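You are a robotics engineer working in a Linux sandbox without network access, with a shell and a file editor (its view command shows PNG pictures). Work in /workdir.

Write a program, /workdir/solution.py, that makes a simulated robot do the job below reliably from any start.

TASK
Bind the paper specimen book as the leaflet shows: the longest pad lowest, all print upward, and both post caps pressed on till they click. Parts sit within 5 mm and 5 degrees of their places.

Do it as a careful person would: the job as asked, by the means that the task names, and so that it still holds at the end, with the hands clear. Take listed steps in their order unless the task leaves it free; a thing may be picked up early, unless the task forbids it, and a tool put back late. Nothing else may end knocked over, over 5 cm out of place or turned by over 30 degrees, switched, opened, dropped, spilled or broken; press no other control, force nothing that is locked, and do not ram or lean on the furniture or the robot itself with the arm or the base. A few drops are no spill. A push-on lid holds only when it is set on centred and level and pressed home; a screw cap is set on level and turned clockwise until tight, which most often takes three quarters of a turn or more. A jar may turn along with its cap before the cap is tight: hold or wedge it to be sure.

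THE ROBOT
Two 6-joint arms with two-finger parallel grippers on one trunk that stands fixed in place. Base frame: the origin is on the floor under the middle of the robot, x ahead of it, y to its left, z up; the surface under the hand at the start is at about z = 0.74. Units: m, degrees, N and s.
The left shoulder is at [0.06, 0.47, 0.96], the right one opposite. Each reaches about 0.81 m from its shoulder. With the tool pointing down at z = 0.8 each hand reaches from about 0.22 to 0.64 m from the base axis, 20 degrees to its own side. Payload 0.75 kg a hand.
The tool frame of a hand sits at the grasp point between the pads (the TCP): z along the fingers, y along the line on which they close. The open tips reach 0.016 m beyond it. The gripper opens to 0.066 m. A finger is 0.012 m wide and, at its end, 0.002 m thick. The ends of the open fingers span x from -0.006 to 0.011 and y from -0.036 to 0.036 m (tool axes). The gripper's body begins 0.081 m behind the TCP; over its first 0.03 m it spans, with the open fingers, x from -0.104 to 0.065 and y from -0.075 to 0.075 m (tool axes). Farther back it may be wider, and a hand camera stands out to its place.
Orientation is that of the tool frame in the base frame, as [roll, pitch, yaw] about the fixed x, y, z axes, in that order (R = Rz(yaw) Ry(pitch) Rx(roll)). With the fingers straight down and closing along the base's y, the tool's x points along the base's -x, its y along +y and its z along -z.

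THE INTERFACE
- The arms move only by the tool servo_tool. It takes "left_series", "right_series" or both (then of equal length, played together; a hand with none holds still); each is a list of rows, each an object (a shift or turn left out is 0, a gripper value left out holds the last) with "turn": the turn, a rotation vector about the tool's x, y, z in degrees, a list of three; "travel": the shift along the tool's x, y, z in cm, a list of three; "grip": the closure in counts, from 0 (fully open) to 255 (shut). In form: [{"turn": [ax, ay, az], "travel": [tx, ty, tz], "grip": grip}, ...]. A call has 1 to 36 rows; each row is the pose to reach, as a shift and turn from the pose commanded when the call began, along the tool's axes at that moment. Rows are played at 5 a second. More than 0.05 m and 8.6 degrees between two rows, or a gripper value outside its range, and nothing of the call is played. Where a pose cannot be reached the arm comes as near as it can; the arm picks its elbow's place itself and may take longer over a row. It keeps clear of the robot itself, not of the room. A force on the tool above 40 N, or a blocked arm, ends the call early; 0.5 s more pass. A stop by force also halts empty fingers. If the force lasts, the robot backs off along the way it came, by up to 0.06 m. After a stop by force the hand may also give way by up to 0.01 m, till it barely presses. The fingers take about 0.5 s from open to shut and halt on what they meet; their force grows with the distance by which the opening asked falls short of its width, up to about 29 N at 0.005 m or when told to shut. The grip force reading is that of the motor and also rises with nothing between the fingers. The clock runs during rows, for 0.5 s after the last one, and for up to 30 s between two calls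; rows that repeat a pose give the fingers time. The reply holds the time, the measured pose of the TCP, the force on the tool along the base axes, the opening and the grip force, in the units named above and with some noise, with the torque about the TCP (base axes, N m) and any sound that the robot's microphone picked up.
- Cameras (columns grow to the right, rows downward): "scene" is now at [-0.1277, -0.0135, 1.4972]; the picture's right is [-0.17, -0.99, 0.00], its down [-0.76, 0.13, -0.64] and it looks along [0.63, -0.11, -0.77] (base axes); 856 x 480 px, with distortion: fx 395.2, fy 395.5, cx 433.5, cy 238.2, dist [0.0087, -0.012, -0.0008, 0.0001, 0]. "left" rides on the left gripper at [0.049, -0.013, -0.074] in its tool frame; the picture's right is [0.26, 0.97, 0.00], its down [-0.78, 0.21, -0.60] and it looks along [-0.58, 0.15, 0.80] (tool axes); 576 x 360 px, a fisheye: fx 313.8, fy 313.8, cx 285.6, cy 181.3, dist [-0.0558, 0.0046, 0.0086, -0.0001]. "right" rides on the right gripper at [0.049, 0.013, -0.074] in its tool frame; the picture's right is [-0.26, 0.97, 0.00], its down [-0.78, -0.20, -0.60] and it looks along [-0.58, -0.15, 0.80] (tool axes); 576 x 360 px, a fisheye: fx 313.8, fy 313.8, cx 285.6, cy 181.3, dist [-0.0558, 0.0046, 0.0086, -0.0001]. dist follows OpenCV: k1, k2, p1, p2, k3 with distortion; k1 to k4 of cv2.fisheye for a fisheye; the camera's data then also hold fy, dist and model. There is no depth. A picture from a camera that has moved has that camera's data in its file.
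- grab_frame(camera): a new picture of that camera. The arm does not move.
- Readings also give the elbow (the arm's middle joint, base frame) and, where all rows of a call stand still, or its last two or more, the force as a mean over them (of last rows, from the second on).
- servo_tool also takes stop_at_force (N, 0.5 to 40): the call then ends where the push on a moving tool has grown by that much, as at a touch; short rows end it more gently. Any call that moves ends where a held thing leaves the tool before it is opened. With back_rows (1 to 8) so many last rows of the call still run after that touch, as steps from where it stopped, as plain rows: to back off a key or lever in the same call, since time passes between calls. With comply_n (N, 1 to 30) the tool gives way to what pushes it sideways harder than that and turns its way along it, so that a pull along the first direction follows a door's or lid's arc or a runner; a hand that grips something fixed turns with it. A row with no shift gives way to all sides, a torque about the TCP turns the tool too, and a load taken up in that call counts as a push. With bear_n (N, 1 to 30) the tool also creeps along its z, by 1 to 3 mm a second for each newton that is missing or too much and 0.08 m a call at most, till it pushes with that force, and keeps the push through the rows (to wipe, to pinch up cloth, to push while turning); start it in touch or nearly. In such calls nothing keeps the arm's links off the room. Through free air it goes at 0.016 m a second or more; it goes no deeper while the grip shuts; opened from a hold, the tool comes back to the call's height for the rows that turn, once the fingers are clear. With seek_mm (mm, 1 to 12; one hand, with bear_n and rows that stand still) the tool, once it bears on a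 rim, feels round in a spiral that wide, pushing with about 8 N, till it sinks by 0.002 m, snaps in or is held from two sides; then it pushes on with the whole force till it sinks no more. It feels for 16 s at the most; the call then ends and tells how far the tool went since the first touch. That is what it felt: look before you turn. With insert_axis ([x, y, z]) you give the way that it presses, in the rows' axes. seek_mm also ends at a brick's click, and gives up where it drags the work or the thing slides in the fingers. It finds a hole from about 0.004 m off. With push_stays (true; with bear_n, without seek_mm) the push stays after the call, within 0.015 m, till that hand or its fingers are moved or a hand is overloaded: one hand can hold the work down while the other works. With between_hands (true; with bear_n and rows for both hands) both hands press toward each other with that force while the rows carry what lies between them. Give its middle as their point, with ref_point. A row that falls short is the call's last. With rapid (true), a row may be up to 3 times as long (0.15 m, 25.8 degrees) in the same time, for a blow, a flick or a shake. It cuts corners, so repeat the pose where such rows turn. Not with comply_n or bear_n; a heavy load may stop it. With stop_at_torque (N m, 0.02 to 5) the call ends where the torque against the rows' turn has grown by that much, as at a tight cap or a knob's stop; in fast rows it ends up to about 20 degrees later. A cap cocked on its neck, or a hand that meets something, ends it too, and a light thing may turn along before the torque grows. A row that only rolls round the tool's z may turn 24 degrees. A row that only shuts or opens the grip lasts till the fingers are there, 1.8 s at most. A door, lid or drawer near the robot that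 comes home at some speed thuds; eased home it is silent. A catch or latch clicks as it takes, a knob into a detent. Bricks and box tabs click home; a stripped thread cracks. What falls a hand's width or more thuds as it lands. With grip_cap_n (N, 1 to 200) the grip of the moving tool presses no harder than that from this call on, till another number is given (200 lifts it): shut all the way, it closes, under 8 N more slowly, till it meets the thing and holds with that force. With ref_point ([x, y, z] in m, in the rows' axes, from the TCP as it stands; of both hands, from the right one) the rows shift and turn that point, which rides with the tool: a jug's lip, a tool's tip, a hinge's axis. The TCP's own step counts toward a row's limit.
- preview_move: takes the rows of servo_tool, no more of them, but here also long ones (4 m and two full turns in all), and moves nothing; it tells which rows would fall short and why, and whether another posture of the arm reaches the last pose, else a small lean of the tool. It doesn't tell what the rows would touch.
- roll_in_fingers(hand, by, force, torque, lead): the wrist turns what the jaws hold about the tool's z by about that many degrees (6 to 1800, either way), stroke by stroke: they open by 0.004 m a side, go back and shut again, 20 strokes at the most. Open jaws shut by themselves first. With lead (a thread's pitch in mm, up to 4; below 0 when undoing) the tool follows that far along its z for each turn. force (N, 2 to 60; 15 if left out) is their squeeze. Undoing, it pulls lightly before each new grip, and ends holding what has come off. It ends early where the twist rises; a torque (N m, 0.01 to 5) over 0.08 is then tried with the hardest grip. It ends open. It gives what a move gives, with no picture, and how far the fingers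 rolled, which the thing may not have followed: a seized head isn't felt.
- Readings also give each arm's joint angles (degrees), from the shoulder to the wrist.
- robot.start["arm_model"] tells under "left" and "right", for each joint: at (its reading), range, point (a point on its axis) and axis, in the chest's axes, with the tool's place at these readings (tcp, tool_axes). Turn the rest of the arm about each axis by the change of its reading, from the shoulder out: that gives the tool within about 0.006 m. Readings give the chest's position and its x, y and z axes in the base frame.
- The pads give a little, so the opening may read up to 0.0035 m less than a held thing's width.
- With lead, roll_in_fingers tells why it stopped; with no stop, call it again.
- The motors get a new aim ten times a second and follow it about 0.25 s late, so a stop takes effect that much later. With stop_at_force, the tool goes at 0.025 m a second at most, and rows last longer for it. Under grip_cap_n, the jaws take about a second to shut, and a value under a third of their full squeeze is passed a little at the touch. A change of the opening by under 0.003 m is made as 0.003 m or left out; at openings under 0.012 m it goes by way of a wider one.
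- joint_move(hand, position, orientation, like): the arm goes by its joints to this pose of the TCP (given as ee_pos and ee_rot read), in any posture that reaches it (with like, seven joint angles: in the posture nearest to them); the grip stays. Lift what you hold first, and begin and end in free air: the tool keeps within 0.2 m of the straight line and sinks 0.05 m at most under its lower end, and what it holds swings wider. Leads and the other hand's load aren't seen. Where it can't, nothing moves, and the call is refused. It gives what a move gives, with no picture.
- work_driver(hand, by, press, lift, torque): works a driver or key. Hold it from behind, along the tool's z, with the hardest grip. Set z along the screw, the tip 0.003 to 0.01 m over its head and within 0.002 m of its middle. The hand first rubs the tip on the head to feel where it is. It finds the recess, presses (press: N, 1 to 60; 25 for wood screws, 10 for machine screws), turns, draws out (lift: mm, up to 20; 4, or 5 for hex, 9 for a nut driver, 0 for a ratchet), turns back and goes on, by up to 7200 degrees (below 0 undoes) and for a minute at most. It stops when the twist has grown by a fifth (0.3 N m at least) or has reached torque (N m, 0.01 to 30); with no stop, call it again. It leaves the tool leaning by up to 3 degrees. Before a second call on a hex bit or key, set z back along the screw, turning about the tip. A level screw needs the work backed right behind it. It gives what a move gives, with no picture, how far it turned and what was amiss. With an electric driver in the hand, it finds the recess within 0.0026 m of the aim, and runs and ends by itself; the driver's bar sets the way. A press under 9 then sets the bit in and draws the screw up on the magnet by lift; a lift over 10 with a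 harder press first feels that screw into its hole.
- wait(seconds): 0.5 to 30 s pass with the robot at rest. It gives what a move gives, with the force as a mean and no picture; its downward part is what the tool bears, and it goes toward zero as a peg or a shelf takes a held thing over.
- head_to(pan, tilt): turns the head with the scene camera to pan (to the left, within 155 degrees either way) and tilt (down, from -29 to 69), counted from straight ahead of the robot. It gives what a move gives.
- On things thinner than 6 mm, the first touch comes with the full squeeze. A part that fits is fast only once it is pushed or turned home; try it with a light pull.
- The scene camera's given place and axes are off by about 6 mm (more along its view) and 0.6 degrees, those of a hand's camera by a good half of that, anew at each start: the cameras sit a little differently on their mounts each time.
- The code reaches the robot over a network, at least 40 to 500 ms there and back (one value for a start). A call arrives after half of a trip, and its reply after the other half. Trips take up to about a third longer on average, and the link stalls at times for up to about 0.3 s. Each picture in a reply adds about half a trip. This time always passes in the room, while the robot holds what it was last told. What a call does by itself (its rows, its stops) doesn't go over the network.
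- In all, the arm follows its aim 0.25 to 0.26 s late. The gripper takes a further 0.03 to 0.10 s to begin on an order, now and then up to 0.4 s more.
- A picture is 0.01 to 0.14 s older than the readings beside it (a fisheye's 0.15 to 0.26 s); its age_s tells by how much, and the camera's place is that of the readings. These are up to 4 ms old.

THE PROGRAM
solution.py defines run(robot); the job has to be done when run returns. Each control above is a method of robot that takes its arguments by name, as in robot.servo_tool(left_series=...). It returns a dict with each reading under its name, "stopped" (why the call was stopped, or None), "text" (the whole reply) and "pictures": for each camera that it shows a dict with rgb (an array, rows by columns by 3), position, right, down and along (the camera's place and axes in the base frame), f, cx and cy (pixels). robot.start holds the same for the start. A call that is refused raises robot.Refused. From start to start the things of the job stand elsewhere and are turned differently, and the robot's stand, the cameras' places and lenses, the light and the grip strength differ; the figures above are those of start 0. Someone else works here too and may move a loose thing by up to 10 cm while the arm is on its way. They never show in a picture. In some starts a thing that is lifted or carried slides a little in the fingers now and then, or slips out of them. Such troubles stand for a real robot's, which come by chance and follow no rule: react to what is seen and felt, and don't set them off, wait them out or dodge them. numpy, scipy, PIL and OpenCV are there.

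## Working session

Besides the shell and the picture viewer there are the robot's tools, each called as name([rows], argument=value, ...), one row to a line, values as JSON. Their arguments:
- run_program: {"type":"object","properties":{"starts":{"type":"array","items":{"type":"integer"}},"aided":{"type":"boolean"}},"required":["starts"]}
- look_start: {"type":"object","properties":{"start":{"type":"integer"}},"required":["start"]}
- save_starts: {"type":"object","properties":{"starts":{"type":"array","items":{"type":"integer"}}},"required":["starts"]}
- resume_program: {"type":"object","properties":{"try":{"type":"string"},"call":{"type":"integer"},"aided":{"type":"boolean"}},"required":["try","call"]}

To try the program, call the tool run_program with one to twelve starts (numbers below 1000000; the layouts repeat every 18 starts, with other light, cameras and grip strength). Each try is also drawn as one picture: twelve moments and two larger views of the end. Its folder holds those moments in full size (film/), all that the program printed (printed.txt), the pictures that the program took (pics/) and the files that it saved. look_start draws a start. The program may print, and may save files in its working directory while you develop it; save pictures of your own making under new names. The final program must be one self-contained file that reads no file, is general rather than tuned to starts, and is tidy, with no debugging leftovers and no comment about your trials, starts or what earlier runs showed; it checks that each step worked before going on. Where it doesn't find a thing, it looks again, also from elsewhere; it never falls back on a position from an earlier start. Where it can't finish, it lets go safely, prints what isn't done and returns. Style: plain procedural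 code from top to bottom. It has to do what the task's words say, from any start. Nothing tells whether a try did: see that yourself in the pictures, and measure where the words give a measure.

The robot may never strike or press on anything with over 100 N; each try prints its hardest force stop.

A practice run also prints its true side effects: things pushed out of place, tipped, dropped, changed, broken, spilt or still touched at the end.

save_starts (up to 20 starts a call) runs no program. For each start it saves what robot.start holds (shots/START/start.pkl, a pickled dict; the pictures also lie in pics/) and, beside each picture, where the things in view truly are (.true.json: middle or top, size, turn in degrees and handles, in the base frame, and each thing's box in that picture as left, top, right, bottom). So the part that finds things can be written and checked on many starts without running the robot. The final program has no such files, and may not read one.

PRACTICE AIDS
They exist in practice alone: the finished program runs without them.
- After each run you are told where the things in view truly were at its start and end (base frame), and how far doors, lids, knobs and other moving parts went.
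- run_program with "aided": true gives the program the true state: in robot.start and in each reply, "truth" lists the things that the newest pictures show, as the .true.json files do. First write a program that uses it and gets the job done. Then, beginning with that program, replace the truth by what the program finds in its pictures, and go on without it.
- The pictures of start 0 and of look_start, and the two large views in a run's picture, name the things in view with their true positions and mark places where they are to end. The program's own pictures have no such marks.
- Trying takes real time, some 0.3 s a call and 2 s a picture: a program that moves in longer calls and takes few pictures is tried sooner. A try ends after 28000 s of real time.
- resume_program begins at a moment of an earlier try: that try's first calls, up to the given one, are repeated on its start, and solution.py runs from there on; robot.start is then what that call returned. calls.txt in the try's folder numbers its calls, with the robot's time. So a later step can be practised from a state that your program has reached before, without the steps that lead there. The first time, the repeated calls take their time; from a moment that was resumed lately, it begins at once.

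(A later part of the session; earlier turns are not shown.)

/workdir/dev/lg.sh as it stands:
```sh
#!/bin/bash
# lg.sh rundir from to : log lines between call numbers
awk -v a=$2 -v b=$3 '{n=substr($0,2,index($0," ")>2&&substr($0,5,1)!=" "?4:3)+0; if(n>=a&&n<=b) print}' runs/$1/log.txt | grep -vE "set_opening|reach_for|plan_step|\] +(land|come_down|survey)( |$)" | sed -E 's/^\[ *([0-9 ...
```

```bash
cd /workdir && cat src/p6.py
```

```text
# ---------------------------------------------------------------- handling the parts

def park(job, arm):
    """Take a hand out of the head camera's view."""
    if not arm.parked:
        T = pose((0.28, np.sign(arm.shoulder[1]) * 0.55, 1.05), pointing_down(0))
        if job.leaflet is None:
            move(job, arm, T, 0.03)
        else:
            travel(job, arm, T)
        arm.parked = True


def go_to_lookout(job, arm, radius, inward, turn):
    """Hold the hand's camera high over the table, this many degrees towards the middle."""
    azimuth = -np.sign(arm.shoulder[1]) * inward * DEG
    spot = np.r_[arm.shoulder[:2] + radius * spin_about(2, azimuth)[:2, 0], 0.92]
    travel(job, arm, pose(spot, pointing_down(azimuth * (1 - turn), -15 * DEG)))


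def calibrate(job, arm):
    """Learn the errors of an arm from the parts, before it goes near to any."""
    matches = 0
    for radius, inward, turn in ((0.42, 35, 0), (0.44, 55, 2), (0.48, 45, 1), (0.4, 10, -3)):
        if matches < 8:
            go_to_lookout(job, arm, radius, inward, turn)
            matches += look(job, arm)
    if matches < 3:
        raise Setback(f"the {arm.name} hand's camera makes out no parts")
    arm.calibrated = True


def search(job, part):
    """Look for a part with the hands' cameras."""
    for arm in job.arms:
        for radius, inward in ((0.45, 55), (0.52, 30), (0.45, 0), (0.33, 35)):
            go_to_lookout(job, arm, radius, inward, 0)
            view = take_picture(job, arm.camera)
            sort_colours(view)
            if part is job.board:
                find_book(job, view)
            else:
                find_parts(job, view, [part])
            if part.known:
                return
        park(job, arm)
    raise Setback(f"the {part.name} is nowhere to be seen")


def allow_slip(job, arm, shift):
    """The held part may have slid between the fingers, and turned about the line through them."""
    frame = inv(where(arm.held, job.x)) @ where(arm, job.x) @ pose(FINGERTIPS - (0, 0, 3 * MM))
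    loosen(job, arm.held, shift * spread([1, 0.2, 1], [0.45, 3, 0.45]), frame)


def tool_for(job, arm, T):
    """The tool pose that puts the held part at T."""
    return T @ inv(where(arm.held, job.x)) @ where(arm, job.x)


def rise(job, arm, height):
    now = where(arm, job.x)
    move(job, arm, lifted(job, arm, now, now[2, 3] + height), 0.01)


def reach_for(job, arm, part, grip):
    """Look a part over on the way down, and stop with the fingertips just above their place."""
    shown = job.top if part.bound else part
    part.tries[arm.name, grip.key] += 1
    travel(job, arm, raised(where(part, job.x) @ grip.tool, HOVER))
    look(job, arm, shown)
    move(job, arm, raised(where(part, job.x) @ grip.tool, 0.022))
    look(job, arm, shown)
    tool = where(part, job.x) @ grip.tool
    follow(job, arm, readings_for(job, arm, np.array(
        [raised(tool, height * MM) for height in (18, 16, 13, 10, 8, 6, 4.5, 3)])))


def take(job, arm, part, grip):
    """Grip a part and lift it. A cap shows its distance poorly, so the table is felt first."""
    reach_for(job, arm, part, grip)
    tool = where(part, job.x) @ grip.tool
    land(job, arm, tool, FINGERTIPS, 1.5 * MM, 10 * MM * (part.kind == "cap"))
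    if part.kind == "cap":
        note_touch(job, arm, finger_points(), part.anchor[2, 3])
        dip(job, arm, FINGERTIPS, apply(tool, FINGERTIPS)[2])
    set_opening(job, arm, 0)
    if abs(arm.opening - grip.width + 1 * MM) > 3 * MM:
        raise Setback(f"the fingers missed the {part.name}")
    origin, tool = where(part, job.x), where(arm, job.x)
    arm.held, arm.hold = part, Record(origin=origin, tool=inv(origin) @ tool, opening=arm.opening)
    if part.kind == "cover" and origin[2, 3] > TABLE + REST_HEIGHT / 2:
        assume(job, job.rest, origin, LYING)
    alike = flat(0, 0, 0, grip.turn * (grip.use == "bind"))
    if part.kind == "cap":
        between = pose((*apply(tool, FINGERTIPS)[:2], origin[2, 3]), origin[:3, :3])
        assume(job, part, between @ alike, spread([1.5, 0.3, 0.3], 0.5), arm)
    else:
        assume(job, part, origin @ alike, spread([1.5, 1.5, 0.5], [0.5, 0.5, 1.5]), arm)
    rise(job, arm, 0.03)


def let_go(job, arm, opening=FULL_OPENING):
    part, arm.held = arm.held, None
    assume(job, part, where(part, job.x), LYING)
    set_opening(job, arm, opening)


def put_down(job, arm, T):
    part, tool = arm.held, T @ arm.hold.tool
    travel(job, arm, raised(tool, 0.03))
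    move(job, arm, raised(tool, 0.006), 0.006)
    land(job, arm, tool, FINGERTIPS, 3 * MM, 2 * MM)
    let_go(job, arm)
    assume(job, part, T, LYING)
    rise(job, arm, 0.04)


def drag(job, arm, part, grip, T):
    """Press two fingertips on a part and slide it over the table."""
    reach_for(job, arm, part, grip)
    set_opening(job, arm, 0.012 if part.kind == "bar" else 0.028)
    press = raised(where(part, job.x) @ grip.tool, -6 * MM)
    move(job, arm, press, 0.003)
    poses = line(arm, press, raised(T @ grip.tool, -6 * MM), 0.006)
    follow(job, arm, readings_for(job, arm, np.array(poses)))
    assume(job, part, T, LYING)
    rise(job, arm, 0.04)
    set_opening(job, arm, FULL_OPENING)


# ---------------------------------------------------------------- binding

def in_book(job, part):
    return inv(where(job.board, job.x)) @ where(part, job.x)


def over_posts(job, arm, height, back=0.0):
    return tool_for(job, arm, where(job.board, job.x) @ pose((back, arm.held.side, height)))


def look_at_both(job, arm, looseness, *wanted):
    """See how the held part and the book now stand to each other."""
    allow_slip(job, arm, looseness * (0.15 if arm.held.kind == "cap" else 1))
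    loosen(job, job.board, spread([1, 1, 0], [0, 0, 1]) * looseness)
    look(job, arm, arm.held, *wanted)
    if tilt_of(inv(where(arm, job.x) @ pose(R=pointing_down(0)))
               @ where(arm.held, job.x)) > 16 * DEG:
        raise Setback(f"the {arm.held.name} has slipped in the fingers")


def view_book(job, arm):
    """Look at the book with an empty hand above its posts, for it may have slid."""
    tool = pose((0, 0, POST_TOP + 0.03), pointing_down(0)) @ pose(-FINGERTIPS)
    travel(job, arm, where(job.board, job.x) @ tool)
    loosen(job, job.board, spread([4, 4, 0], [0, 0, 3]))
    look(job, arm, top_leaf(job))
    job.board.binder = arm


def has_entered(job, arm):
    look_at_both(job, arm, 1)
    return in_book(job, arm.held)[2, 3] < POST_TOP - 2.3 * MM or job.clicked


def enter_posts(job, arm):
    """Get the held part's holes over the tips of the posts. After misses, aim a little aside."""
    part = arm.held
    travel(job, arm, over_posts(job, arm, POST_TOP + 0.02, 0.012))
    for aside in ((0, 0), (0, 0), (0.8, 0), (-0.8, 0), (0, 0.8), (0, -0.8), (1.5, 0), (-1.5, 0)):
        offset = pose(where(job.board, job.x)[:3, :2] @ aside * MM)
        look_at_both(job, arm, 2, job.top)
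        come_down(job, arm, offset @ over_posts(job, arm, POST_TOP))
        look_at_both(job, arm, 0.2)
        holes = (inv(where(arm, job.x)) @ where(part, job.x))[:3, 3]
        land(job, arm, offset @ over_posts(job, arm, POST_TOP), holes, 0.4 * MM, 4.5 * MM)
        if has_entered(job, arm):
            return
        dip(job, arm, holes, TABLE + POST_TOP - 5.5 * MM)
        if has_entered(job, arm):
            return
        if part.kind == "cap":
            allow_slip(job, arm, 1)
            note_touch(job, part, [(0, 0, 0)], TABLE + POST_TOP)
        rise(job, arm, 0.012)
        move(job, arm, over_posts(job, arm, POST_TOP + 0.02, 0.012))
    raise Setback(f"the {part.name} does not go on the posts")


def assume_seated(job, part):
    part.bound = True
    assume(job, part, where(job.board, job.x) @ pose((0, part.side, part.seat)),
           spread([0.2, 0.2, 0.2], [0.1, 0.1, 0.7]), job.board)


def add_to_book(job, arm, opening):
    part = arm.held
    let_go(job, arm, opening)
    assume_seated(job, part)


def holds_on(arm):
    return arm.held is not None and arm.opening > arm.hold.opening - 4 * MM


def check_flat(job, arm, part):
    """See from above whether the topmost layer lies flat on the one below."""
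    loosen(job, job.board, spread([1.5, 1.5, 0], [0, 0, 1.5]))
    loosen(job, part, spread([0, 0, 2], [1, 2, 1]))
    try:
        look(job, arm, part)
        T = in_book(job, part)
    finally:
        assume_seated(job, part)
    part.home = abs(T[2, 3] - part.seat) < 3.5 * MM and tilt_of(T) < 4 * DEG
    if not part.home:
        raise Setback(f"the {part.name} does not lie flat")


def thread(job, arm):
    """Lower the held layer down the posts on to the book, and let go of it."""
    part = arm.held
    enter_posts(job, arm)
    tips = apply(inv(where(part, job.x)) @ where(arm, job.x), FINGERTIPS)
    height = part.seat + max(0, 0.5 * MM - tips[2])
    with suppress(Setback):
        for _ in range(3):
            if in_book(job, part)[2, 3] > height + 2.5 * MM:
                move(job, arm, over_posts(job, arm, height), 0.004)
    add_to_book(job, arm, FULL_OPENING)
    job.top.rim, part.rim = layer_rim(job.top, posts=False), layer_rim(part, posts=True)
    job.top = part
    rise(job, arm, TABLE + POST_TOP + 0.02 - apply(where(arm, job.x), FINGERTIPS)[2])
    check_flat(job, arm, part)


def fit_cap(job, arm):
    """Set the held cap on its post and press it on. Once there, it is never lifted again."""
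    cap, on_post = arm.held, False
    try:
        enter_posts(job, arm)
        on_post = True
        press_till_click(job, arm, 22)
    finally:
        if on_post or job.clicked:
            add_to_book(job, arm, 0.03)
            cap.home = job.clicked
    rise(job, arm, 0.04)
    set_opening(job, arm, FULL_OPENING)


def press_home(job, arm, part):
    """Press a part that sits on the posts from above, with the fingers shut."""
    view_book(job, arm)
    part.tries["press"] += 1
    spot = (0.026 * (part.kind in ("pad", "cover")), part.side, part.seat + part.high[2] + 2 * MM)
    tool = where(job.board, job.x) @ pose(spot, pointing_down(0)) @ pose(-FINGERTIPS)
    move(job, arm, raised(tool, POST_TOP + 0.03 - spot[2]))
    set_opening(job, arm, 0)
    move(job, arm, raised(tool, 0.012), 0.006)
    come_down(job, arm, tool)
    try:
        land(job, arm, tool, FINGERTIPS, 1 * MM, 5 * MM)
        if part.kind == "cap":
            press_till_click(job, arm, 34)
    finally:
        part.home = job.clicked
    rise(job, arm, POST_TOP + 0.03 - spot[2])
    set_opening(job, arm, FULL_OPENING)
    if part.kind != "cap":
        check_flat(job, arm, part)
    elif not part.home:
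        raise Setback(f"the {part.name} does not click")


# ---------------------------------------------------------------- the job

def recover(job, arm):
    """Put back what a hand holds, open it and lift it."""
    try:
        if holds_on(arm):
            rise(job, arm, max(0.02, TABLE + POST_TOP + 0.02 - where(arm.held, job.x)[2, 3]))
            reset_aim(job, arm)
            put_down(job, arm, arm.hold.origin)
    except Setback as setback:
        print("While putting back:", setback)
    if arm.held:
        part = arm.held
        let_go(job, arm)
        part.known = False
    if not arm.parked:
        set_opening(job, arm, FULL_OPENING)
        rise(job, arm, 0.06)
        reset_aim(job, arm)


def still_to_do(job):
    return [part for part in job.parts if not part.home and part.tries["press"] < 3]


def next_step(job):
    """Look over the table, and then bind, press or shift one part."""
    job.clicked = False
    for arm in job.arms:
        park(job, arm)
    survey(job)
    for arm in job.arms:
        if not arm.calibrated:
            return calibrate(job, arm)
    due = still_to_do(job)[0]
    for part in (job.board, due):
        if not part.known:
            search(job, part)
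            for arm in job.arms:
                park(job, arm)
    if due.bound and binders(job):
        return press_home(job, binders(job)[0], due)
    part, arm, grip, place = plan_step(job)
    if grip.use == "drag":
        return drag(job, arm, part, grip, place)
    if grip.use == "bind" and (job.board.binder is not arm or part.kind == "cap"):
        view_book(job, arm)
    take(job, arm, part, grip)
    if grip.use == "carry":
        put_down(job, arm, place)
        part.tries.clear()
    elif part.kind == "cap":
        fit_cap(job, arm)
    else:
        thread(job, arm)


def run(robot):
    """Go step by step, and after a setback start the step afresh."""
    job = new_job(robot)
    robot.head_to(pan=0, tilt=50)
    setbacks = 0
    for _ in range(150):
        if not still_to_do(job) or setbacks > 20:
            break
        try:
            next_step(job)
        except (Setback, np.linalg.LinAlgError) as setback:
            print("Setback:", setback)
            setbacks += 1
            for arm in job.arms:
                with suppress(Setback):
                    recover(job, arm)
    for arm in job.arms:
        with suppress(Setback):
            park(job, arm)
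    missing = [part.name for part in job.parts if not part.home]
    print("Not in place: " + ", ".join(missing) if missing else "The book is bound.")
```

```bash
cd /workdir && cat src/p5.py src/p4.py
```

```text
# ---------------------------------------------------------------- planning

HOVER = 0.075
BODY_POINTS = np.r_[lattice(np.linspace(-0.045, 0.065, 5), np.linspace(-0.075, 0.075, 7), [-0.081]),
                    lattice([-0.104, -0.075], np.linspace(-0.05, 0.05, 5), [-0.095])]


def finger_points(width=FULL_OPENING):
    """Points on the fingers on their way from fully open to this width."""
    back = np.r_[0, 10, 20, 35, 50, 65, 80] * MM
    return np.concatenate([finger_corners(opening, sign, back, flare=0.48)
                           for opening in np.arange(FULL_OPENING, width - MM, -0.014)
                           for sign in (-1, 1)])


def cells_under(T, low, high, margin=0.0):
    """The cells of the map under a box."""
    local = apply(inv(T), np.dstack([MAP, np.full(MAP_SHAPE, TABLE)]))[..., :2]
    return ((local > low[:2] - margin) & (local < high[:2] + margin)).all(-1)


def obstacles(job, left_out=(), as_bound=()):
    """Maps of the heights that the fingers, and the body of the hand, have to keep above."""
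    heights = leaflet_heights(job, np.dstack([MAP, np.full(MAP_SHAPE, TABLE)]))
    parts = [part for part in job.parts + [job.rest] if part.known and part not in left_out]
    boxes = [(raised(where(job.board, job.x), part.seat) if part in as_bound
              else where(part, job.x), part.low, part.high) for part in parts]
    if job.board in parts:
        posts = np.array([POST_RADIUS, HOLE_Y + POST_RADIUS, POST_TOP])
        boxes.append((where(job.board, job.x), -posts, posts))
    for T, low, high in boxes:
        inside = cells_under(T, low, high)
        heights[inside] = np.maximum(heights[inside], T[2, 3] + high[2])
    near, far = (cv2.dilate(heights, cv2.getStructuringElement(cv2.MORPH_ELLIPSE, (size, size)))
                 for size in (5, 13))
    near[near <= TABLE], far = 0, far + 0.01
    near[MAP[..., 0] < STAND_FRONT] = far[MAP[..., 0] < STAND_FRONT] = STAND_TOP
    return Record(fingers=near, body=far)


def clear_of(heights, poses, points, margin=0.0):
    points = apply(poses, points)
    return (points[..., 2] > on_map(heights, points) + margin).all(1)


def ease(job, arm, part, tools, heights, above=HOVER):
    """The joints' leeway at these tool poses and above them; zero where the hand has no room."""
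    fingers = finger_points(min((part.high - part.low)[:2]))
    room = np.maximum(0, np.minimum(leeway(readings_for(job, arm, tools)),
                                    leeway(readings_for(job, arm, raised(tools, above)))))
    for grid, points in ((heights.body, BODY_POINTS), (heights.fingers, fingers)):
        room[room > 0] *= clear_of(grid, tools[room > 0], points)
    return room


def new_grip(part, use, along, turn=0, pitch=0):
    """A place for the fingertips on a part: astride it, or on top of it to drag it."""
    height = {"cap": 3 * MM, "bar": 1.5 * MM, "pad": 1.5 * MM}.get(part.kind, -2 * MM)
    if use == "drag":
        height = part.high[2]
    tool = pose((along, 0, height + 5.5 * MM * abs(np.sin(pitch * DEG))),
                pointing_down(turn * DEG, pitch * DEG)) @ pose(-FINGERTIPS)
    off_middle = abs(along - (part.low[0] + part.high[0]) / 2)
    return Record(use=use, tool=tool, turn=turn * DEG, key=(use, along, turn, pitch),
                  width=(part.high - part.low)[int(turn % 180 == 0)],
                  cost=abs(pitch + 5) / 25 + 30 * off_middle + 4 * (use == "drag"))


def grips_for(part, use):
    """All grips by which a part can be bound, carried or dragged."""
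    middle, length = (part.low[0] + part.high[0]) / 2, part.high[0] - part.low[0]
    if use == "bind":
        if part.kind in ("cap", "bar"):
            return [new_grip(part, use, 0, turn)
                    for turn in range(0, 360, 30 if part.kind == "cap" else 180)]
        return [new_grip(part, use, 4 * MM + 0.1 * max(0, length - 0.1))]
    if use == "drag":
        return [new_grip(part, use, middle, turn, pitch) for turn in range(0, 360, 30)
                for pitch in (-35, -20, 20, 35) if part.kind not in ("cap", "cover")]
    turns = range(0, 360, {"cap": 30, "bar": 90}.get(part.kind, 180))
    shifts = [0] if length < 0.05 else [0, -0.2 * length, 0.2 * length]
    return [new_grip(part, use, middle + shift, turn, pitch) for shift in shifts for turn in turns
            for pitch in (0, -18, 18, -35, 35)
            if part.kind != "board" or (shift >= 0 and pitch * np.cos(turn * DEG) <= 0)]


def binding_ease(job, arm, boards, heights):
    """How freely an arm can work at the posts, for each of these poses of the board."""
    corners = [pose((x, y, z), pointing_down(0)) @ pose(-FINGERTIPS)
               for x, y, z in ((0.02, 0, 0.004), (0, -HOLE_Y, 0.06), (0, HOLE_Y, 0.06))]
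    return np.min([ease(job, arm, job.board, boards @ tool, heights, 0.095 - tool[2, 3] + TIP_Z)
                   for tool in corners], 0)


def binders(job):
    """The arms that can work at the posts where the board now lies."""
    heights = obstacles(job, job.parts + [job.rest])
    return [arm for arm in job.arms if arm is job.board.binder
            or binding_ease(job, arm, where(job.board, job.x)[None], heights)[0] > 10]


def strain(room):
    return 12 / np.maximum(room, 1e-3)


def usable_grips(job, part, use, arms, heights):
    """The arms and grips that get at a part where it lies, each with its cost."""
    grips, found = grips_for(part, use), []
    tools = where(part, job.x) @ np.array([grip.tool for grip in grips]).reshape(-1, 4, 4)
    for arm in arms:
        for grip, room in zip(grips, ease(job, arm, part, tools, heights)):
            failures = part.tries[arm.name, grip.key]
            if room > 3 and failures < 3:
                found.append((grip.cost + strain(room) + 2 * failures, arm, grip))
    return sorted(found, key=lambda option: option[0])


def work_left(job, part, places, heights):
    """A cost for what is still to do before a part can be bound from each of these places."""
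    def best(use, arms):
        return np.max([ease(job, arm, part, places @ grip.tool, heights)
                       for arm in arms for grip in grips_for(part, use)
                       if use == "bind" or grip.key[2] % 90 == 0], 0)

    if part is job.board:
        arms = job.arms
        ready = np.max([binding_ease(job, arm, places, heights) for arm in arms], 0) - 14
    else:
        arms = binders(job)
        ready = best("bind", arms) - 7
    middles = apply(places, [(part.low + part.high) / 2])[:, 0]
    distance = np.min([norm(middles - arm.shoulder, axis=1) for arm in job.arms], 0)
    return np.min([strain(ready) * (1 + 3 * (part is job.board)),
                   10 + strain(best("carry", arms) - 7),
                   20 + strain(best("carry", job.arms) - 7), 40 * distance + 10], 0)


def free_places(job, part, heights, margin):
    """A sample of poses in which a part would lie on bare table, with a margin round it.

    The place where it now lies is free too, except for the cover, which may hide its rest.
    """
    own = cells_under(where(part, job.x), part.low, part.high, 0.015)
    rest = cells_under(where(job.rest, job.x), job.rest.low, job.rest.high, 0.005)
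    free = job.table & ~own & ~rest if part.kind == "cover" else job.table | own
    free &= heights.fingers == 0
    places = lying(job.rng.uniform((0.24, -0.45, -np.pi), (0.62, 0.45, np.pi), (150000, 3)))
    for counts in ((2, 2), (4, 3), (18, 7)):
        places = places[on_map(free, apply(places, footprint(part, margin, counts))).all(1)]
    return places[:3000]


def drag_places(job, part, heights):
    """A sample of poses to which a part can be slid in a straight line."""
    shifts = lying(job.rng.uniform((-0.1, -0.1, 0), (0.1, 0.1, 0), (600, 3)), 0)
    now = where(part, job.x)
    for share in np.linspace(0.3, 1, 8):
        points = apply(now, footprint(part, 2 * MM, (18, 7))) + share * shifts[:, None, :3, 3]
        shifts = shifts[((on_map(heights.fingers, points) == 0) & (points[..., 0] > 0.23)).all(1)]
    return shifts @ now


def going_with(job, part):
    """What does not count as an obstacle when this part is taken."""
    if part.bound:
        return [other for other in job.parts if other.bound]
    return [part, job.rest] if part.kind == "cover" else [part]


def plan_shift(job, part, aside=False):
    """The cost, arm, grip and place of the move that brings a part nearest to being bound.

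    A part that is put aside keeps out of the middle, where things go from arm to arm.
    """
    heights, now, plans = obstacles(job, going_with(job, part)), where(part, job.x), []
    for use, margin, penalty in (("carry", 0.015, 0), ("carry", 0.004, 2), ("drag", 0, 0)):
        options = usable_grips(job, part, use, job.arms, heights)
        if not options or any(plan[0] < 4 + penalty for plan in plans):
            continue
        places = (drag_places(job, part, heights) if use == "drag"
                  else free_places(job, part, heights, margin))
        if len(places):
            way = apply(places - now, footprint(part, 0, (2, 2)))
            left = work_left(job, part, places, heights) + 5 * norm(way, axis=2).max(1) + penalty
            off_middle = np.abs(apply(places, footprint(part, 0, (5, 2)))[..., 1]).min(1)
            left += aside * 150 * np.maximum(0, 0.16 - off_middle)
            for cost, arm, grip in options[:24]:
                total = cost + left + strain(ease(job, arm, part, places @ grip.tool, heights) - 3)
                plans.append((total.min(), arm, grip, places[total.argmin()]))
    return min([plan for plan in plans if plan[0] < 100], key=lambda plan: plan[0], default=None)


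def plan_step(job):
    """The next thing to do: a part, an arm, a grip, and a place for it unless it is bound."""
    loose = [part for part in job.parts if not part.bound and part.known]
    part = loose[0] if binders(job) else job.board
    for later in loose[1:] if part is not job.board else ():
        in_turn = obstacles(job, [later], job.parts[:job.parts.index(later)])
        if not usable_grips(job, later, "carry", job.arms, in_turn) and (
                usable_grips(job, later, "carry", job.arms, obstacles(job, [later]))):
            plan = plan_shift(job, later, aside=True)
            if plan:
                return (later,) + plan[1:]
    heights = obstacles(job, going_with(job, part))
    if part is not job.board:
        for _, arm, grip in usable_grips(job, part, "bind", binders(job), heights):
            return part, arm, grip, None
    plan = plan_shift(job, part)
    if plan and work_left(job, part, plan[3][None], heights)[0] < max(
            9, work_left(job, part, where(part, job.x)[None], heights)[0] - 1):
        return (part,) + plan[1:]
    target = (where(part, job.x)[:3, 3] + (0.35, 0, TABLE)) / 2 if plan is None else (0.35, 0, 0)
    for other in sorted(loose, key=lambda other: norm(where(other, job.x)[:3, 3] - target)):
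        clearing = other is not part and other.kind != "cover" and plan_shift(job, other, True)
        if clearing and norm(clearing[3][:3, 3] - where(other, job.x)[:3, 3]) > 0.08:
            return (other,) + clearing[1:]
    raise Setback(f"no arm gets at the {part.name}")


def lifted(job, arm, T, level):
    """T, raised towards this level as far as the arm reaches."""
    options = np.array([raised(T, h) for h in np.linspace(0, max(0, level - T[2, 3]), 12)])
    return options[np.flatnonzero(np.r_[True, leeway(readings_for(job, arm, options[1:])) > 1])[-1]]


def plan_route(job, arm, goal):
    """The lowest clear way up, across and down, turning nearer to the shoulder if need be."""
    start, heights, points = where(arm, job.x), obstacles(job, [arm.held]), finger_points()
    if arm.held:
        points = np.r_[points, apply(inv(start) @ where(arm.held, job.x), footprint(arm.held, 0))]
    for level in np.arange(0.845, 1.0, 0.025):
        first, last = lifted(job, arm, start, level), lifted(job, arm, goal, level)
        ends = joints_for(arm, np.array([first, last]))
        azimuth = ends[:, 0].mean()
        for radius in (0, 0.48, 0.4, 0.32):
            spot = np.r_[arm.shoulder[:2] + radius * spin_about(2, azimuth)[:2, 0], level]
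            turning = [pose(spot, pointing_down(azimuth - spin)) for spin in ends[:, 5] if radius]
            stops = [first] + turning + [last]
            way = np.concatenate([line(arm, a, b, 0.03 if arm.held else 0.04)
                                  for a, b in zip(stops, stops[1:])])
            if (clear_of(heights.body, way, points, 0.012).all()
                    and clear_of(heights.body, way, BODY_POINTS, 0.01).all()
                    and leeway(readings_for(job, arm, way)).min() > -1):
                return np.concatenate([line(arm, start, first, 0.015), way,
                                       line(arm, last, goal, 0.02)])
    raise Setback(f"the {arm.name} arm has no clear way")


def travel(job, arm, goal):
    if arm.parked:
        reset_aim(job, arm)
    follow(job, arm, readings_for(job, arm, plan_route(job, arm, goal)))


# ---------------------------------------------------------------- moving the arms

JOINT_LOW = np.array([-170, -60, 14, -170, 5, -173]) * DEG
JOINT_HIGH = np.array([170, 80.5, 160, 170, 124, 173]) * DEG
JOINT_STIFFNESS = 190  # N m per radian, of the shoulder and of the elbow
FINGERTIPS = np.array([TIP_X, 0, TIP_Z])


def readings_for(job, arm, T):
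    """The joint readings at which the tool truly is at T, or at each of an array of poses."""
    own = job.x[arm.slot]
    q = joints_for(arm, T @ inv(nudge(own[9:])))
    return q - joint_errors(q, own)


def leeway(q):
    """Degrees that the joints keep from their limits; the shoulder's count double."""
    return (np.minimum(q - JOINT_LOW, JOINT_HIGH - q) * (1, 2, 1, 1, 1, 1)).min(-1) / DEG


def joint_aims(arm, q, way):
    """The aims that overcome weight and friction, for joints that go this way or stay (0)."""
    radius = wrist_radius(q)
    weight = np.array([0, -2.91 * radius, -0.32, 0, 0, 0])
    friction = np.array([0.17, 0.3 + 1.85 * radius, 0.44, 0.1, 0.2, 0.3])
    return q + (weight + way * friction) * DEG + (arm.lag * [1 - way, 1 + way]).sum(0) / 2


def take_reply(job, arm, reply):
    note_pose(job, arm, read_pose(reply, arm.name))
    arm.opening, arm.load = reply[arm.name + "_opening"], reply[arm.name + "_contact_force"][2]
    arm.parked = False


def send(job, arm, aims):
    """Play these aims as rows, split up to keep within the limits on rows and calls."""
    poses, last = [], arm.aim
    for aim in aims:
        step = as_six(inv(last) @ aim)
        count = int(max(norm(step[:3]) / 0.045, norm(step[3:]) / (8 * DEG))) + 1
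        poses += [last @ nudge(step * (k + 1) / count) for k in range(count)]
        last = aim
    while poses:
        rows = []
        for aim in poses[:36]:
            step = as_six(inv(arm.aim) @ aim)
            if norm(step[3:]) > 150 * DEG:
                break
            rows.append({"travel": (100 * step[:3]).tolist(), "turn": (step[3:] / DEG).tolist(),
                         "grip": arm.grip})
        reply = command(job, "servo_tool", **{arm.name + "_series": rows})
        take_reply(job, arm, reply)
        arm.aim, poses = poses[len(rows) - 1], poses[len(rows):]
        if reply["stopped"]:
            arm.aim = forward(arm, arm.q)
            raise Setback(f"the {arm.name} arm was stopped: {reply['stopped']}")


def reset_aim(job, arm):
    """Make sure of the aim from which the rows count, by a move in the joints."""
    angles = Rotation.from_matrix(arm.aim[:3, :3]).as_euler("xyz", degrees=True)
    with suppress(Setback):
        take_reply(job, arm, command(job, "joint_move", hand=arm.name, orientation=angles.tolist(),
                                     position=arm.aim[:3, 3].tolist()))


def line(arm, start, end, step):
    """Poses along a straight line, turning the way that the wrist's range allows."""
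    first, last = joints_for(arm, start), joints_for(arm, end)
    turn = np.abs(last - first)[3:].max() + abs(last[0] - first[0])
    count = int(max(norm(end[:3, 3] - start[:3, 3]) / step, turn / (7.5 * DEG))) + 1
    return [pose(start[:3, 3] + share * (end[:3, 3] - start[:3, 3]),
                 forward(arm, first + share * (last - first))[:3, :3])
            for share in np.arange(1, count + 1) / count]


def follow(job, arm, readings):
    """Lead the joints through these readings and come to rest at the last."""
    if leeway(readings[-1]) < -2:
        raise Setback(f"the {arm.name} arm does not reach that far")
    aims, reached = [], arm.q
    for q in readings:
        turns = np.abs(q - reached) > np.array([0.15, 0.15, 0.15, 0.3, 0.2, 0.5]) * DEG
        arm.way = np.where(turns, np.sign(q - reached), arm.way)
        reached = np.where(turns, q, reached)
        aims.append(forward(arm, joint_aims(arm, q, arm.way)))
    send(job, arm, aims + aims[-1:] * 2)


def move(job, arm, T, step=0.015):
    follow(job, arm, readings_for(job, arm, np.array(line(arm, where(arm, job.x), T, step))))


def shoulder_turn(arm, point, drop):
    """The turn of the joints by which the shoulder alone lowers a point."""
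    return np.eye(6)[1] * drop / norm(point[:2] - arm.shoulder[:2])


def come_down(job, arm, T):
    """Stop just above T, each joint turning steadily one way, and learn how the joints lag."""
    end, top = (readings_for(job, arm, raised(T, height)) - shoulder_turn(arm, T[:3, 3], 5 * MM)
                for height in (0, 5 * MM))
    top -= np.where([0, 1, 1, 0, 1, 0], np.sign(end - top), 1) * DEG
    follow(job, arm, [top, top] + list(np.linspace(top, end, 7)))
    arm.lag += 0.4 * np.clip(end - arm.q, -0.6 * DEG, 0.6 * DEG) * [arm.way < 0, arm.way > 0]


def inch(job, arm, turn, extra=0.0):
    """Turn some joints a little, while friction holds the others."""
    q, arm.way = arm.q, np.zeros(6)
    still, going = joint_aims(arm, q, arm.way), joint_aims(arm, q + turn, np.sign(turn)) + extra
    aims = [still + share * (going - still) for share in (0.5, 0.7, 0.85, 1, 1)]
    send(job, arm, [forward(arm, aim) for aim in aims + [joint_aims(arm, q + turn, arm.way)]])


def dip(job, arm, spot, height):
    """Bring a spot of the tool to this height by the shoulder alone, or gently to a touch."""
    for _ in range(2):
        now = apply(where(arm, job.x), spot)
        if abs(now[2] - height) > 0.8 * MM:
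            turn = shoulder_turn(arm, now, now[2] - height)
            inch(job, arm, turn, 0.08 * DEG * np.sign(turn))


def land(job, arm, T, spot, within, beyond=0.0):
    """From just above, bring a spot of the tool to where it is at T, and on beyond that.

    Azimuth and wrist correct the place, and the shoulder alone makes the last of the way.
    """
    goal, extra, joints = apply(T, spot), np.zeros((2, 6)), np.eye(6)[[0, 4, 1]]
    for _ in range(8):
        q, now = arm.q, apply(where(arm, job.x), spot)
        J = np.array([apply(forward(arm, q + 1e-6 * axis) - forward(arm, q), spot) / 1e-6
                      for axis in joints]).T
        turns = np.linalg.solve(J, goal - now)[:2]
        errors = np.abs(turns) * norm(J[:, :2], axis=0)
        if norm(errors) < within:
            break
        if norm(errors) > 12 * MM:
            raise Setback(f"the {arm.name} arm does not follow its aim")
        turn = (turns * (errors > 0.6 * within)) @ joints[:2]
        ways = np.array([turn < 0, turn > 0])
        inch(job, arm, turn, (extra * ways).sum(0) - 0.04 * DEG * np.sign(turn) * joints[0])
        stuck = np.abs(arm.q - q) < 0.3 * np.abs(turn)
        extra += ways * (0.5 * (q + turn - arm.q) + 0.04 * DEG * np.sign(turn) * stuck)
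    dip(job, arm, spot, goal[2] - beyond)


def press_till_click(job, arm, limit):
    """Push down ever harder, up to a limit in N, and ease off again.

    Only the shoulder and the elbow are loaded, so that the fingers keep their place.
    """
    reach = norm(apply(forward(arm, arm.q), FINGERTIPS)[:2] - arm.shoulder[:2])
    levers = np.array([0, reach, reach - UPPER_ARM * np.sin(arm.q[1]), 0, 0, 0])
    for _ in range(12):
        if job.clicked or arm.load > limit - 1.5:
            break
        aim, more = joints_for(arm, arm.aim), min(7, limit - arm.load) * levers / JOINT_STIFFNESS
        send(job, arm, [forward(arm, aim + share * more) for share in (0.35, 0.7, 1, 1, 1)])
    arm.way = np.zeros(6)
    send(job, arm, [forward(arm, joint_aims(arm, arm.q, arm.way))] * 3)


def set_opening(job, arm, opening):
    arm.grip = int(round(255 * (1 - opening / FULL_OPENING)))
    send(job, arm, [arm.aim] * 5)
```

```bash
cd /workdir && dev/lg.sh 025_start117 235 332 200
```

```text
238 landed [-0.5 -2.9 0.5] rot [-0.9 -0.3 -0.1] F [1.7, 2.2, 2.2]
239 opening 0.066 0.2
243 found back[-3.1 4.2 0.2] yaw-0 spine[0.6 3.1 0. ] yaw-180 first[-8.1 1.1 0. ] yaw-171 secon[-9. 2. 0.] yaw180
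243 PLAN spine bar left ('bind', 0, 180, 0) None
243 take left spine bar ('bind', 0, 180, 0)
247 look finge:9/./././. *spine:9/9/9/9/. err[-0.6 2.7 -0. ] yaw-180 ttilt0
249 look finge:9/./././. *spine:9/9/9/9/. err[-0.5 2.8 -0.1] yaw-180 ttilt0
253 landed [1. 0.4 1.9] rot [0. 0.2 0.5] F [-5.2, 10.9, -0.9]
254 opening 0.0554 23.8
255 thread left
257 look *spine:./9/9/9/. *front:9/9/9/9/7 err[-2.4 4. 0.4] yaw1 ttilt0 err[-2.7 3.5 0.2] yaw1 ttilt0
257 held [ 1. 0.1 -6.4 0.1 0.6 0.5] in book [13.3 1.9 90.2 0.4 0.6 -0.1]
258 TEXT stopped in row 4 (left hand): the held thing left the tool; the commanded pose is now the measured one
258 SETBACK the left arm was stopped: stopped in row 4 (left hand): the held thing left the tool; the commanded pose is now the measured one
258 recover left
259 opening 0.0656 0.0
260 opening 0.0656 0.1
262 recover right
264 found back[-3.2 4.6 0.2] yaw-0 spine[ 48.4 19.3 -55. ] yaw-4 first[-8.2 1.2 0. ] yaw-171 secon[-9.1 2.1 0. ] yaw180
264 PLAN second cap left ('carry', 0.0, 150, -18) (0.394,0.195,0.7400,-176)
264 take left second cap ('carry', 0.0, 150, -18)
268 look finge:9/./././. *secon:5/./././. green:9/./9/./. err[-1. 3. -0.] yaw180 ttilt0
270 look finge:9/./././. *secon:7/./././. err[-1.4 3.2 -0. ] yaw179 ttilt0
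274 landed [-0.9 0.1 -2.6] rot [ 0.1 -0.8 0. ] F [3.5, -2.5, 1.1]
277 opening 0.0168 24.0
278 put_down left (0.394,0.195,0.7400,-176)
284 landed [0.1 0.3 0.9] rot [ 0.2 -0.1 -0.1] F [-6.3, 5.7, 0.3]
285 opening 0.0656 0.0
288 found back[-3.7 4.2 0.2] yaw-1 spine[ 49.1 19.3 -55. ] yaw-4 first[-7.7 0.7 0. ] yaw-171 secon[-3.5 2.1 0. ] yaw179
288 PLAN first cap right ('carry', 0.0, 150, -18) (0.298,0.142,0.7400,88)
288 take right first cap ('carry', 0.0, 150, -18)
291 look finge:9/./././. *first:7/./././. err[ 2.4 0.6 -0. ] yaw-171 ttilt0
293 look finge:9/./././. *first:7/./././. err[ 2.5 0.7 -0. ] yaw-171 ttilt0
296 landed [-0. -1.3 -0.3] rot [-0.4 0. 0. ] F [0.1, 0.7, 3.6]
299 opening 0.017 23.8
300 put_down right (0.298,0.142,0.7400,88)
305 landed [1.3 0.6 0.7] rot [0.3 0.4 0.1] F [4.0, 11.9, 1.2]
306 opening 0.0656 0.1
310 found back[-3.1 5.1 0.2] yaw-0 spine[ 49.9 20.6 -55. ] yaw-4 first[-1.2 1.4 0. ] yaw-177 secon[-2.8 2.9 0. ] yaw179
310 PLAN first cap left ('carry', 0.0, 210, 0) (0.416,0.242,0.7400,88)
310 take left first cap ('carry', 0.0, 210, 0)
313 look finge:9/./././. *first:6/./././. front:9/./././. white:9/./././. err[-1.2 3.3 -0. ] yaw-177 ttilt0
315 look finge:9/./././. *first:9/./././. err[-1.4 3.4 -0. ] yaw-177 ttilt0
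319 landed [-1.2 1. -2.5] rot [0.2 0.9 0.2] F [-5.4, 6.3, 5.2]
321 opening 0.0168 23.5
322 put_down left (0.416,0.242,0.7400,88)
326 landed [-1.6 1. 0.5] rot [0.3 0.9 0.3] F [-3.3, 3.6, 0.5]
327 opening 0.066 0.2
330 found back[-2.9 5.6 0.2] yaw-1 spine[ 50.5 20.4 -55. ] yaw-4 first[-0.4 3.7 0. ] yaw-178 secon[-2.3 2.8 0. ] yaw179
330 SETBACK no arm gets at the spine bar
330 recover left
330 recover right
331 found back[-2.9 5.6 0.2] yaw-1 spine[ 50.5 20.4 -55. ] yaw-4 first[-10.2 1.5 0. ] yaw89 secon[-2.3 2.8 0. ] yaw179
331 SETBACK no arm gets at the spine bar
331 recover left
331 recover right
332 found back[-2.9 5.6 0.2] yaw-1 spine[ 50.5 20.4 -55. ] yaw-4 first[-10.2 1.5 0. ] yaw89 secon[-2.3 2.8 0. ] yaw179
332 SETBACK no arm gets at the spine bar
332 recover left
332 recover right
```

```bash
cd /workdir && ls runs/025_start117 | head -30; ls runs/025_start117/pics | tail -30; cat src/p3.py
```

```text
calls.txt
d004.jpg
d007.jpg
d009.jpg
d011.jpg
d014.jpg
d016.jpg
d018.jpg
d020.jpg
d023.jpg
d025.jpg
d027.jpg
d034.jpg
d036.jpg
d043.jpg
d047.jpg
d049.jpg
d052.jpg
d054.jpg
d061.jpg
d063.jpg
d065.jpg
d069.jpg
d071.jpg
d074.jpg
d076.jpg
d089.jpg
d092.jpg
d094.jpg
d102.jpg
377_scene.json
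377_scene.png
378_scene.json
378_scene.png
379_scene.json
379_scene.png
380_scene.json
380_scene.png
381_scene.json
381_scene.png
382_scene.json
382_scene.png
383_scene.json
383_scene.png
384_scene.json
384_scene.png
385_scene.json
385_scene.png
386_scene.json
386_scene.png
387_scene.json
387_scene.png
388_scene.json
388_scene.png
389_scene.json
389_scene.png
390_scene.json
390_scene.png
391_scene.json
391_scene.png
# ---------------------------------------------------------------- surveying the table

CELL, MAP_CORNER, MAP_SHAPE = 2.5 * MM, np.array([0.0, -0.8]), (360, 640)
MAP = MAP_CORNER + CELL * np.moveaxis(np.indices(MAP_SHAPE), 0, -1)
STAND_FRONT, STAND_TOP = 0.175, 0.855
LEAFLET_WIDTH, LEAFLET_HEIGHT, LEAFLET_SLOPE = 0.42, 0.265, 2.0
# The cover may lie on its rest or on the table, and the bar's direction is hard to see.
LOOSER = {"cover": (1.3, 1.3, 30, 5, 5, 1.5), "bar": (1, 1, 1, 1, 1, 2.5)}


def on_map(grid, points):
    cell = np.clip((points[..., :2] - MAP_CORNER) / CELL + 0.5, 0, np.array(MAP_SHAPE) - 1)
    return grid[cell[..., 0].astype(int), cell[..., 1].astype(int)]


def lying(plans, height=TABLE):
    """Poses from an array of (x, y, yaw)."""
    poses = np.zeros(plans.shape[:-1] + (4, 4))
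    poses[..., :3, :3] = spin_about(2, plans[..., 2])
    poses[..., :2, 3], poses[..., 2:, 3] = plans[..., :2], (height, 1)
    return poses


def outline(low, high, count=12):
    """Points round a rectangle."""
    xs, ys = np.linspace(low[0], high[0], count), np.linspace(low[1], high[1], count // 2)
    return np.r_[lattice(xs, [low[1], high[1]], [0]), lattice([low[0], high[0]], ys, [0])]


def footprint(part, margin, counts=(12, 5)):
    return lattice(np.linspace(part.low[0] - margin, part.high[0] + margin, counts[0]),
                   np.linspace(part.low[1] - margin, part.high[1] + margin, counts[1]), [0])


def sort_colours(view):
    """Mark in a view the bare table, what is bright, and each layer's colour."""
    distances = {layer[0]: colour_distance(view, view.rgb, layer[4]) for layer in LAYERS}
    table = colour_distance(view, view.rgb, (0, 0, 0))
    nearest = np.minimum(table, np.min(list(distances.values()), 0))
    view.bare = (table <= nearest) & (table < 14)
    view.marks = {name: (d < np.minimum(table, 26)) & (d < nearest + 6)
                  for name, d in distances.items()}
    lighter = view.rgb - view.table
    view.bright = (lighter.min(2) > 18) & (np.ptp(lighter, axis=2) < 35)


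def from_above(job, view, height, *images):
    """Lay these images out on the map, as if all that they show were at this height."""
    eye = where(view.camera, job.x)
    pixels = project(view.picture, apply(inv(eye), np.dstack([MAP, np.full(MAP_SHAPE, height)])))
    over_stand = eye[0, 3] + (MAP[..., 0] - eye[0, 3]) * (eye[2, 3] - STAND_TOP) / (
        eye[2, 3] - height)
    shown = (MAP[..., 0] > STAND_FRONT) & ((over_stand > STAND_FRONT) | (eye[0, 3] > STAND_FRONT))
    return [sample(image * view.clear, pixels) * shown for image in images]


def best_place(rng, seeds, yaws, *terms):
    """The (x, y, yaw) at which each set of points gathers the most from its map, and that sum."""
    if not len(seeds):
        return None, 0.0
    seeds = rng.permutation(seeds)[:6000 // len(yaws), :2]
    plans = np.c_[np.repeat(seeds, len(yaws), 0), np.tile(yaws, len(seeds))]
    for scale in (1, 0.6, 0.3, 0.15, 0):
        score = sum(on_map(gain, apply(lying(plans), points)).mean(1) for gain, points in terms)
        leaders = plans[np.argsort(-score)[:8]]
        plans = np.repeat(leaders, 60, 0) + scale * rng.normal(0, (0.008, 0.008, 0.07), (480, 3))
        plans[::60] = leaders
    return leaders[0], score.max()


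def leaflet_heights(job, points):
    local = apply(inv(job.leaflet), points)
    height = np.clip(local[..., 0] * LEAFLET_SLOPE, 0, LEAFLET_HEIGHT)
    return TABLE + height * (np.abs(local[..., 1]) < LEAFLET_WIDTH / 2 + 0.01)


def locate_leaflet(job, view):
    """The pose of the middle of the leaflet's foot, with x pointing behind it, or None."""
    bright, bare = from_above(job, view, TABLE, view.bright, view.bare)
    seeds = MAP[(bright > 0.5) & (np.roll(bare, 4, 0) > 0.5) & (MAP[..., 0] > 0.5)]
    across = np.linspace(-0.5, 0.5, 40) * (LEAFLET_WIDTH - 0.01)
    around = np.r_[lattice([-0.003, -0.012], across, [0]),
                   lattice([0.003, 0.006], np.array([-0.52, 0.52]) * LEAFLET_WIDTH, [0])]
    plan, score = best_place(
        job.rng, seeds, np.arange(-30, 31, 3) * DEG, (0.5 * bare - bright, around),
        (np.maximum(bright, 0.6 - bare), lattice([0.003, 0.012, 0.02], across, [0])))
    return lying(plan) if score > 0.9 else None


def end_likeness(view, eye, part, T):
    """How much the picture looks as if the part's holes, or its posts, were where T puts them."""
    grey = view.rgb.mean(2)
    size = 2 * int(8 * MM * view.picture["f"] / norm(eye[:3, 3] - T[:3, 3])) + 3
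    detail = np.abs(grey - cv2.medianBlur(np.uint8(grey), size))

    def seen(*axes):
        return sample(detail, project(view.picture, apply(inv(eye) @ T, lattice(*axes))))

    near = np.arange(-3, 3.1, 1.5) * MM
    if part.kind == "board":
        return max(seen([dx], [dy - HOLE_Y, dy + HOLE_Y], np.arange(10, 66, 4) * MM).mean()
                   for dx in 2 * near for dy in 2 * near)
    holes = sum(seen(near, near + sign * HOLE_Y, [part.high[2]]).max() for sign in (-1, 1))
    return holes / 2 - 2 * seen(2 * near, 2 * near, [part.high[2]]).mean()


def end_for_end(part):
    return flat(part.low[0] + part.high[0], 0, 0, np.pi)


def open_spots(job, view, part, marked):
    """Those of the marked cells of the map at which a part may be looked for."""
    spots = np.c_[MAP[marked], np.full(marked.sum(), TABLE)]
    spots = spots[leaflet_heights(job, spots + (0.01, 0, 0)) <= TABLE]
    eye = where(view.camera, job.x)[:3, 3]
    return spots if part.bound else spots[~hidden(job, job.x, eye, spots, part, 3 * MM)]


def locate_cap(job, view, cap):
    """The pose of a cap, from its glint amid bare table, or None. Its last place comes first."""
    grey, bare = from_above(job, view, TABLE + CAP_HEIGHT, view.rgb.mean(2), view.bare)
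    detail = grey - cv2.medianBlur(np.uint8(grey), 21)
    glint, plain = np.clip(detail / 40, 0, 1), bare * (np.abs(detail) < 15)
    dark = np.clip(-cv2.erode(detail, np.ones((3, 3))) / 25, 0, 1)
    last = norm(MAP - where(cap, job.x)[:2, 3], axis=2) < 12 * MM
    plan, score = best_place(
        job.rng, open_spots(job, view, cap, glint > 0.6), [0],
        (glint * (1 + 0.3 * last), ring(SIDE, 0, 2 * MM, 8)["point"]),
        (0.7 * dark, ring(SIDE, 0, 10 * MM, 16)["point"]),
        (-1.5 * np.clip(detail / 20 - 0.5, 0, 1), ring(SIDE, 0, 13 * MM, 16)["point"]),
        (plain - 1, ring(SIDE, 0, 21 * MM, 24)["point"]))
    return lying(plan) if score > 1 else None


def locate_layer(job, view, part, level):
    """The pose of a layer from its colour and shape, or None. Bound pads show as steps."""
    own, bare, shown = from_above(job, view, level + part.high[2], view.marks[part.name],
                                  view.bare & ~view.bright, True)
    half, middle = (part.high - part.low) / 2, (part.low[0] + part.high[0]) / 2
    terms = [(gain, np.concatenate([outline(-half - d * MM, half + d * MM) for d in margins]))
             for gain, margins in ((own - bare + 0.5 * (1 - shown), (0, -8)),
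                                   (0.5 * bare - own + 0.3 * (1 - shown), (4, 9)))]
    steps = job.parts[1:job.parts.index(part)] if part.bound else []
    for pad in steps:
        colour, = from_above(job, view, TABLE + pad.seat + pad.high[2], view.marks[pad.name])
        strip = lattice(pad.high[0] - middle - np.r_[4, 9, 14] * MM, np.arange(-2, 3) * 0.01, [0])
        terms.append(((colour - 0.3) / len(steps), strip))
    believed = where(part, job.x)
    plan, score = best_place(job.rng, open_spots(job, view, part, own > 0.5),
                             yaw_of(believed) + np.arange(-80, 91, 10) * DEG, *terms)
    if score < 0.82:
        return None
    T = lying(plan, level) @ pose((-middle, 0, 0))
    ways = [T] if part.bound and part is not job.board else [T, T @ end_for_end(part)]
    return max(ways, key=lambda way: end_likeness(view, where(view.camera, job.x), part, way))


def seen_at(job, view, part, T):
    """Take a part to lie where a view shows it, so that it shares the error of that camera."""
    assume(job, part, T, LYING * LOOSER.get(part.kind, 1))
    ray = T[:3, 3] - where(view.camera, job.x)[:3, 3]
    motion = sensitivity(view.camera, job.x)
    shift = motion[:3] + np.cross(motion[3:].T, T[:3, 3]).T
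    link = np.eye(len(job.x))
    link[part.slot[:3]] += T[:3, :3].T @ (shift - np.outer(ray, shift[2]) / ray[2])
    job.P = link @ job.P @ link.T


def bare_table(job, view):
    """The map of the largest even stretch of the table's colour."""
    change = cv2.morphologyEx(view.scaled[1], cv2.MORPH_GRADIENT, np.ones((3, 3))).max(2)
    bare = from_above(job, view, TABLE, view.bare & (change < 12))[0] > 0.9
    _, labels, sizes, _ = cv2.connectedComponentsWithStats(np.uint8(bare), connectivity=4)
    return labels == 1 + sizes[1:, cv2.CC_STAT_AREA].argmax()


def command(job, name, **arguments):
    """Call the robot, and listen for clicks."""
    try:
        reply = getattr(job.robot, name)(**arguments)
    except job.robot.Refused as refusal:
        raise Setback(f"the robot refused: {refusal}") from refusal
    job.clicked |= any(word in str(reply.get("heard")) for word in ("snap", "click"))
    return reply


def take_picture(job, camera):
    """A new view from a camera, whose place is noted."""
    arm = camera.parent
    name = arm.name if arm else "scene"
    picture = command(job, "grab_frame", camera=name)["pictures"][name]
    if arm:
        note_pose(job, arm, picture_pose(picture) @ inv(camera.anchor))
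    else:
        camera.anchor = picture_pose(picture)
    return new_view(job, picture, camera)


def agrees(part, found, believed):
    """Whether a part was found where it was believed, either way round. The book shows roughly."""
    if part.kind == "cap":
        return norm((found - believed)[:2, 3]) < 10 * MM
    middle = (part.low + part.high) / 2
    turn = abs((inv(believed) @ found)[1, 0]) * part.high[0]
    shift = norm((apply(found, middle) - apply(believed, middle))[:2])
    return max(shift, turn) < (25 if part.bound else 10) * MM


def top_leaf(job):
    """The topmost long layer of what is bound so far."""
    return [part for part in job.parts if part.bound and part.kind not in ("bar", "cap")][-1]


def find_book(job, view):
    layer = top_leaf(job)
    found = locate_layer(job, view, layer, TABLE + layer.seat)
    if found is not None and not (job.board.known and agrees(layer, found, where(layer, job.x))):
        seen_at(job, view, job.board, raised(found, -layer.seat))
        job.board.tries.clear()


def find_parts(job, view, parts):
    """Find these loose parts. One that doesn't show is still taken to be where it was."""
    eye = where(view.camera, job.x)[:3, 3]
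    earlier = {part: where(part, job.x) for part in parts if part.known}
    for part in parts:
        part.known = False
    for part, T in earlier.items():
        if hidden(job, job.x, eye, apply(raised(T, part.high[2]), footprint(part, 0))).mean() > 0.3:
            part.known = True
    for part in [part for part in parts if not part.known]:
        found = locate_cap(job, view, part) if part.kind == "cap" else locate_layer(
            job, view, part, TABLE + (part.kind == "cover") * REST_HEIGHT / 2)
        if found is not None:
            if part in earlier and agrees(part, found, earlier[part]):
                found = earlier[part]
            else:
                part.tries.clear()
            seen_at(job, view, part, found)
    for part in earlier:
        part.known = True


def survey(job):
    """Look over the table with the head camera."""
    view = take_picture(job, job.head)
    sort_colours(view)
    leaflet = locate_leaflet(job, view)
    job.leaflet, job.table = job.leaflet if leaflet is None else leaflet, bare_table(job, view)
    if job.leaflet is None:
        raise Setback("the leaflet is not to be seen")
    find_book(job, view)
    find_parts(job, view, [part for part in job.parts if not part.bound])


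def match_anew(job, view, part):
    """Match a part that may have been pushed a little, or lie the other way round or askew."""
    if part.parent and not part.bound:
        loosen(job, part, spread(4, 5))
        return match_body(job, view, part)
    body = job.board if part.bound and part.kind != "cap" else part
    T, parent, usual = where(body, job.x), body.parent, LYING * LOOSER.get(body.kind, 1)
    starts = [(flat(x * MM, y * MM, 0), usual)
              for x, y in ((0, 0), (14, 0), (-14, 0), (0, 10), (0, -10))]
    if body.kind in ("pad", "cover") or body is job.top is job.board:
        starts.append((end_for_end(body), usual))
    if body.kind in ("pad", "cover", "bar"):
        starts.append((flat(0, 0, 4 * MM), ASKEW))
    for start, sigma in starts:
        assume(job, body, T @ start, sigma, parent)
        fit = match_body(job, view, part, anew=True)
        if fit and start[0, 0] < 0:
            raise Setback(f"the {part.name} lies the other way round")
        if fit:
            return fit
    assume(job, body, T, LYING, parent)
    body.known = parent is not None


def look(job, arm, *wanted):
    """Match what a hand's camera shows. Raises if a wanted part is not where it was."""
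    view = take_picture(job, arm.camera)
    if arm.grip == 0:
        match_body(job, view, arm.fingers)
    for part in wanted:
        if not (match_body(job, view, part) or match_anew(job, view, part)):
            raise Setback(f"the {part.name} is not where it was")
    others = {part: edges_in_view(job, view, part) * (1 + 3 * (part is job.top))
              for part in job.parts if part.known and part not in wanted and part.kind != "cap"}
    others = [part for part in sorted(others, key=others.get, reverse=True) if others[part] > 40]
    return sum(bool(match_body(job, view, part)) for part in others[:4])
```

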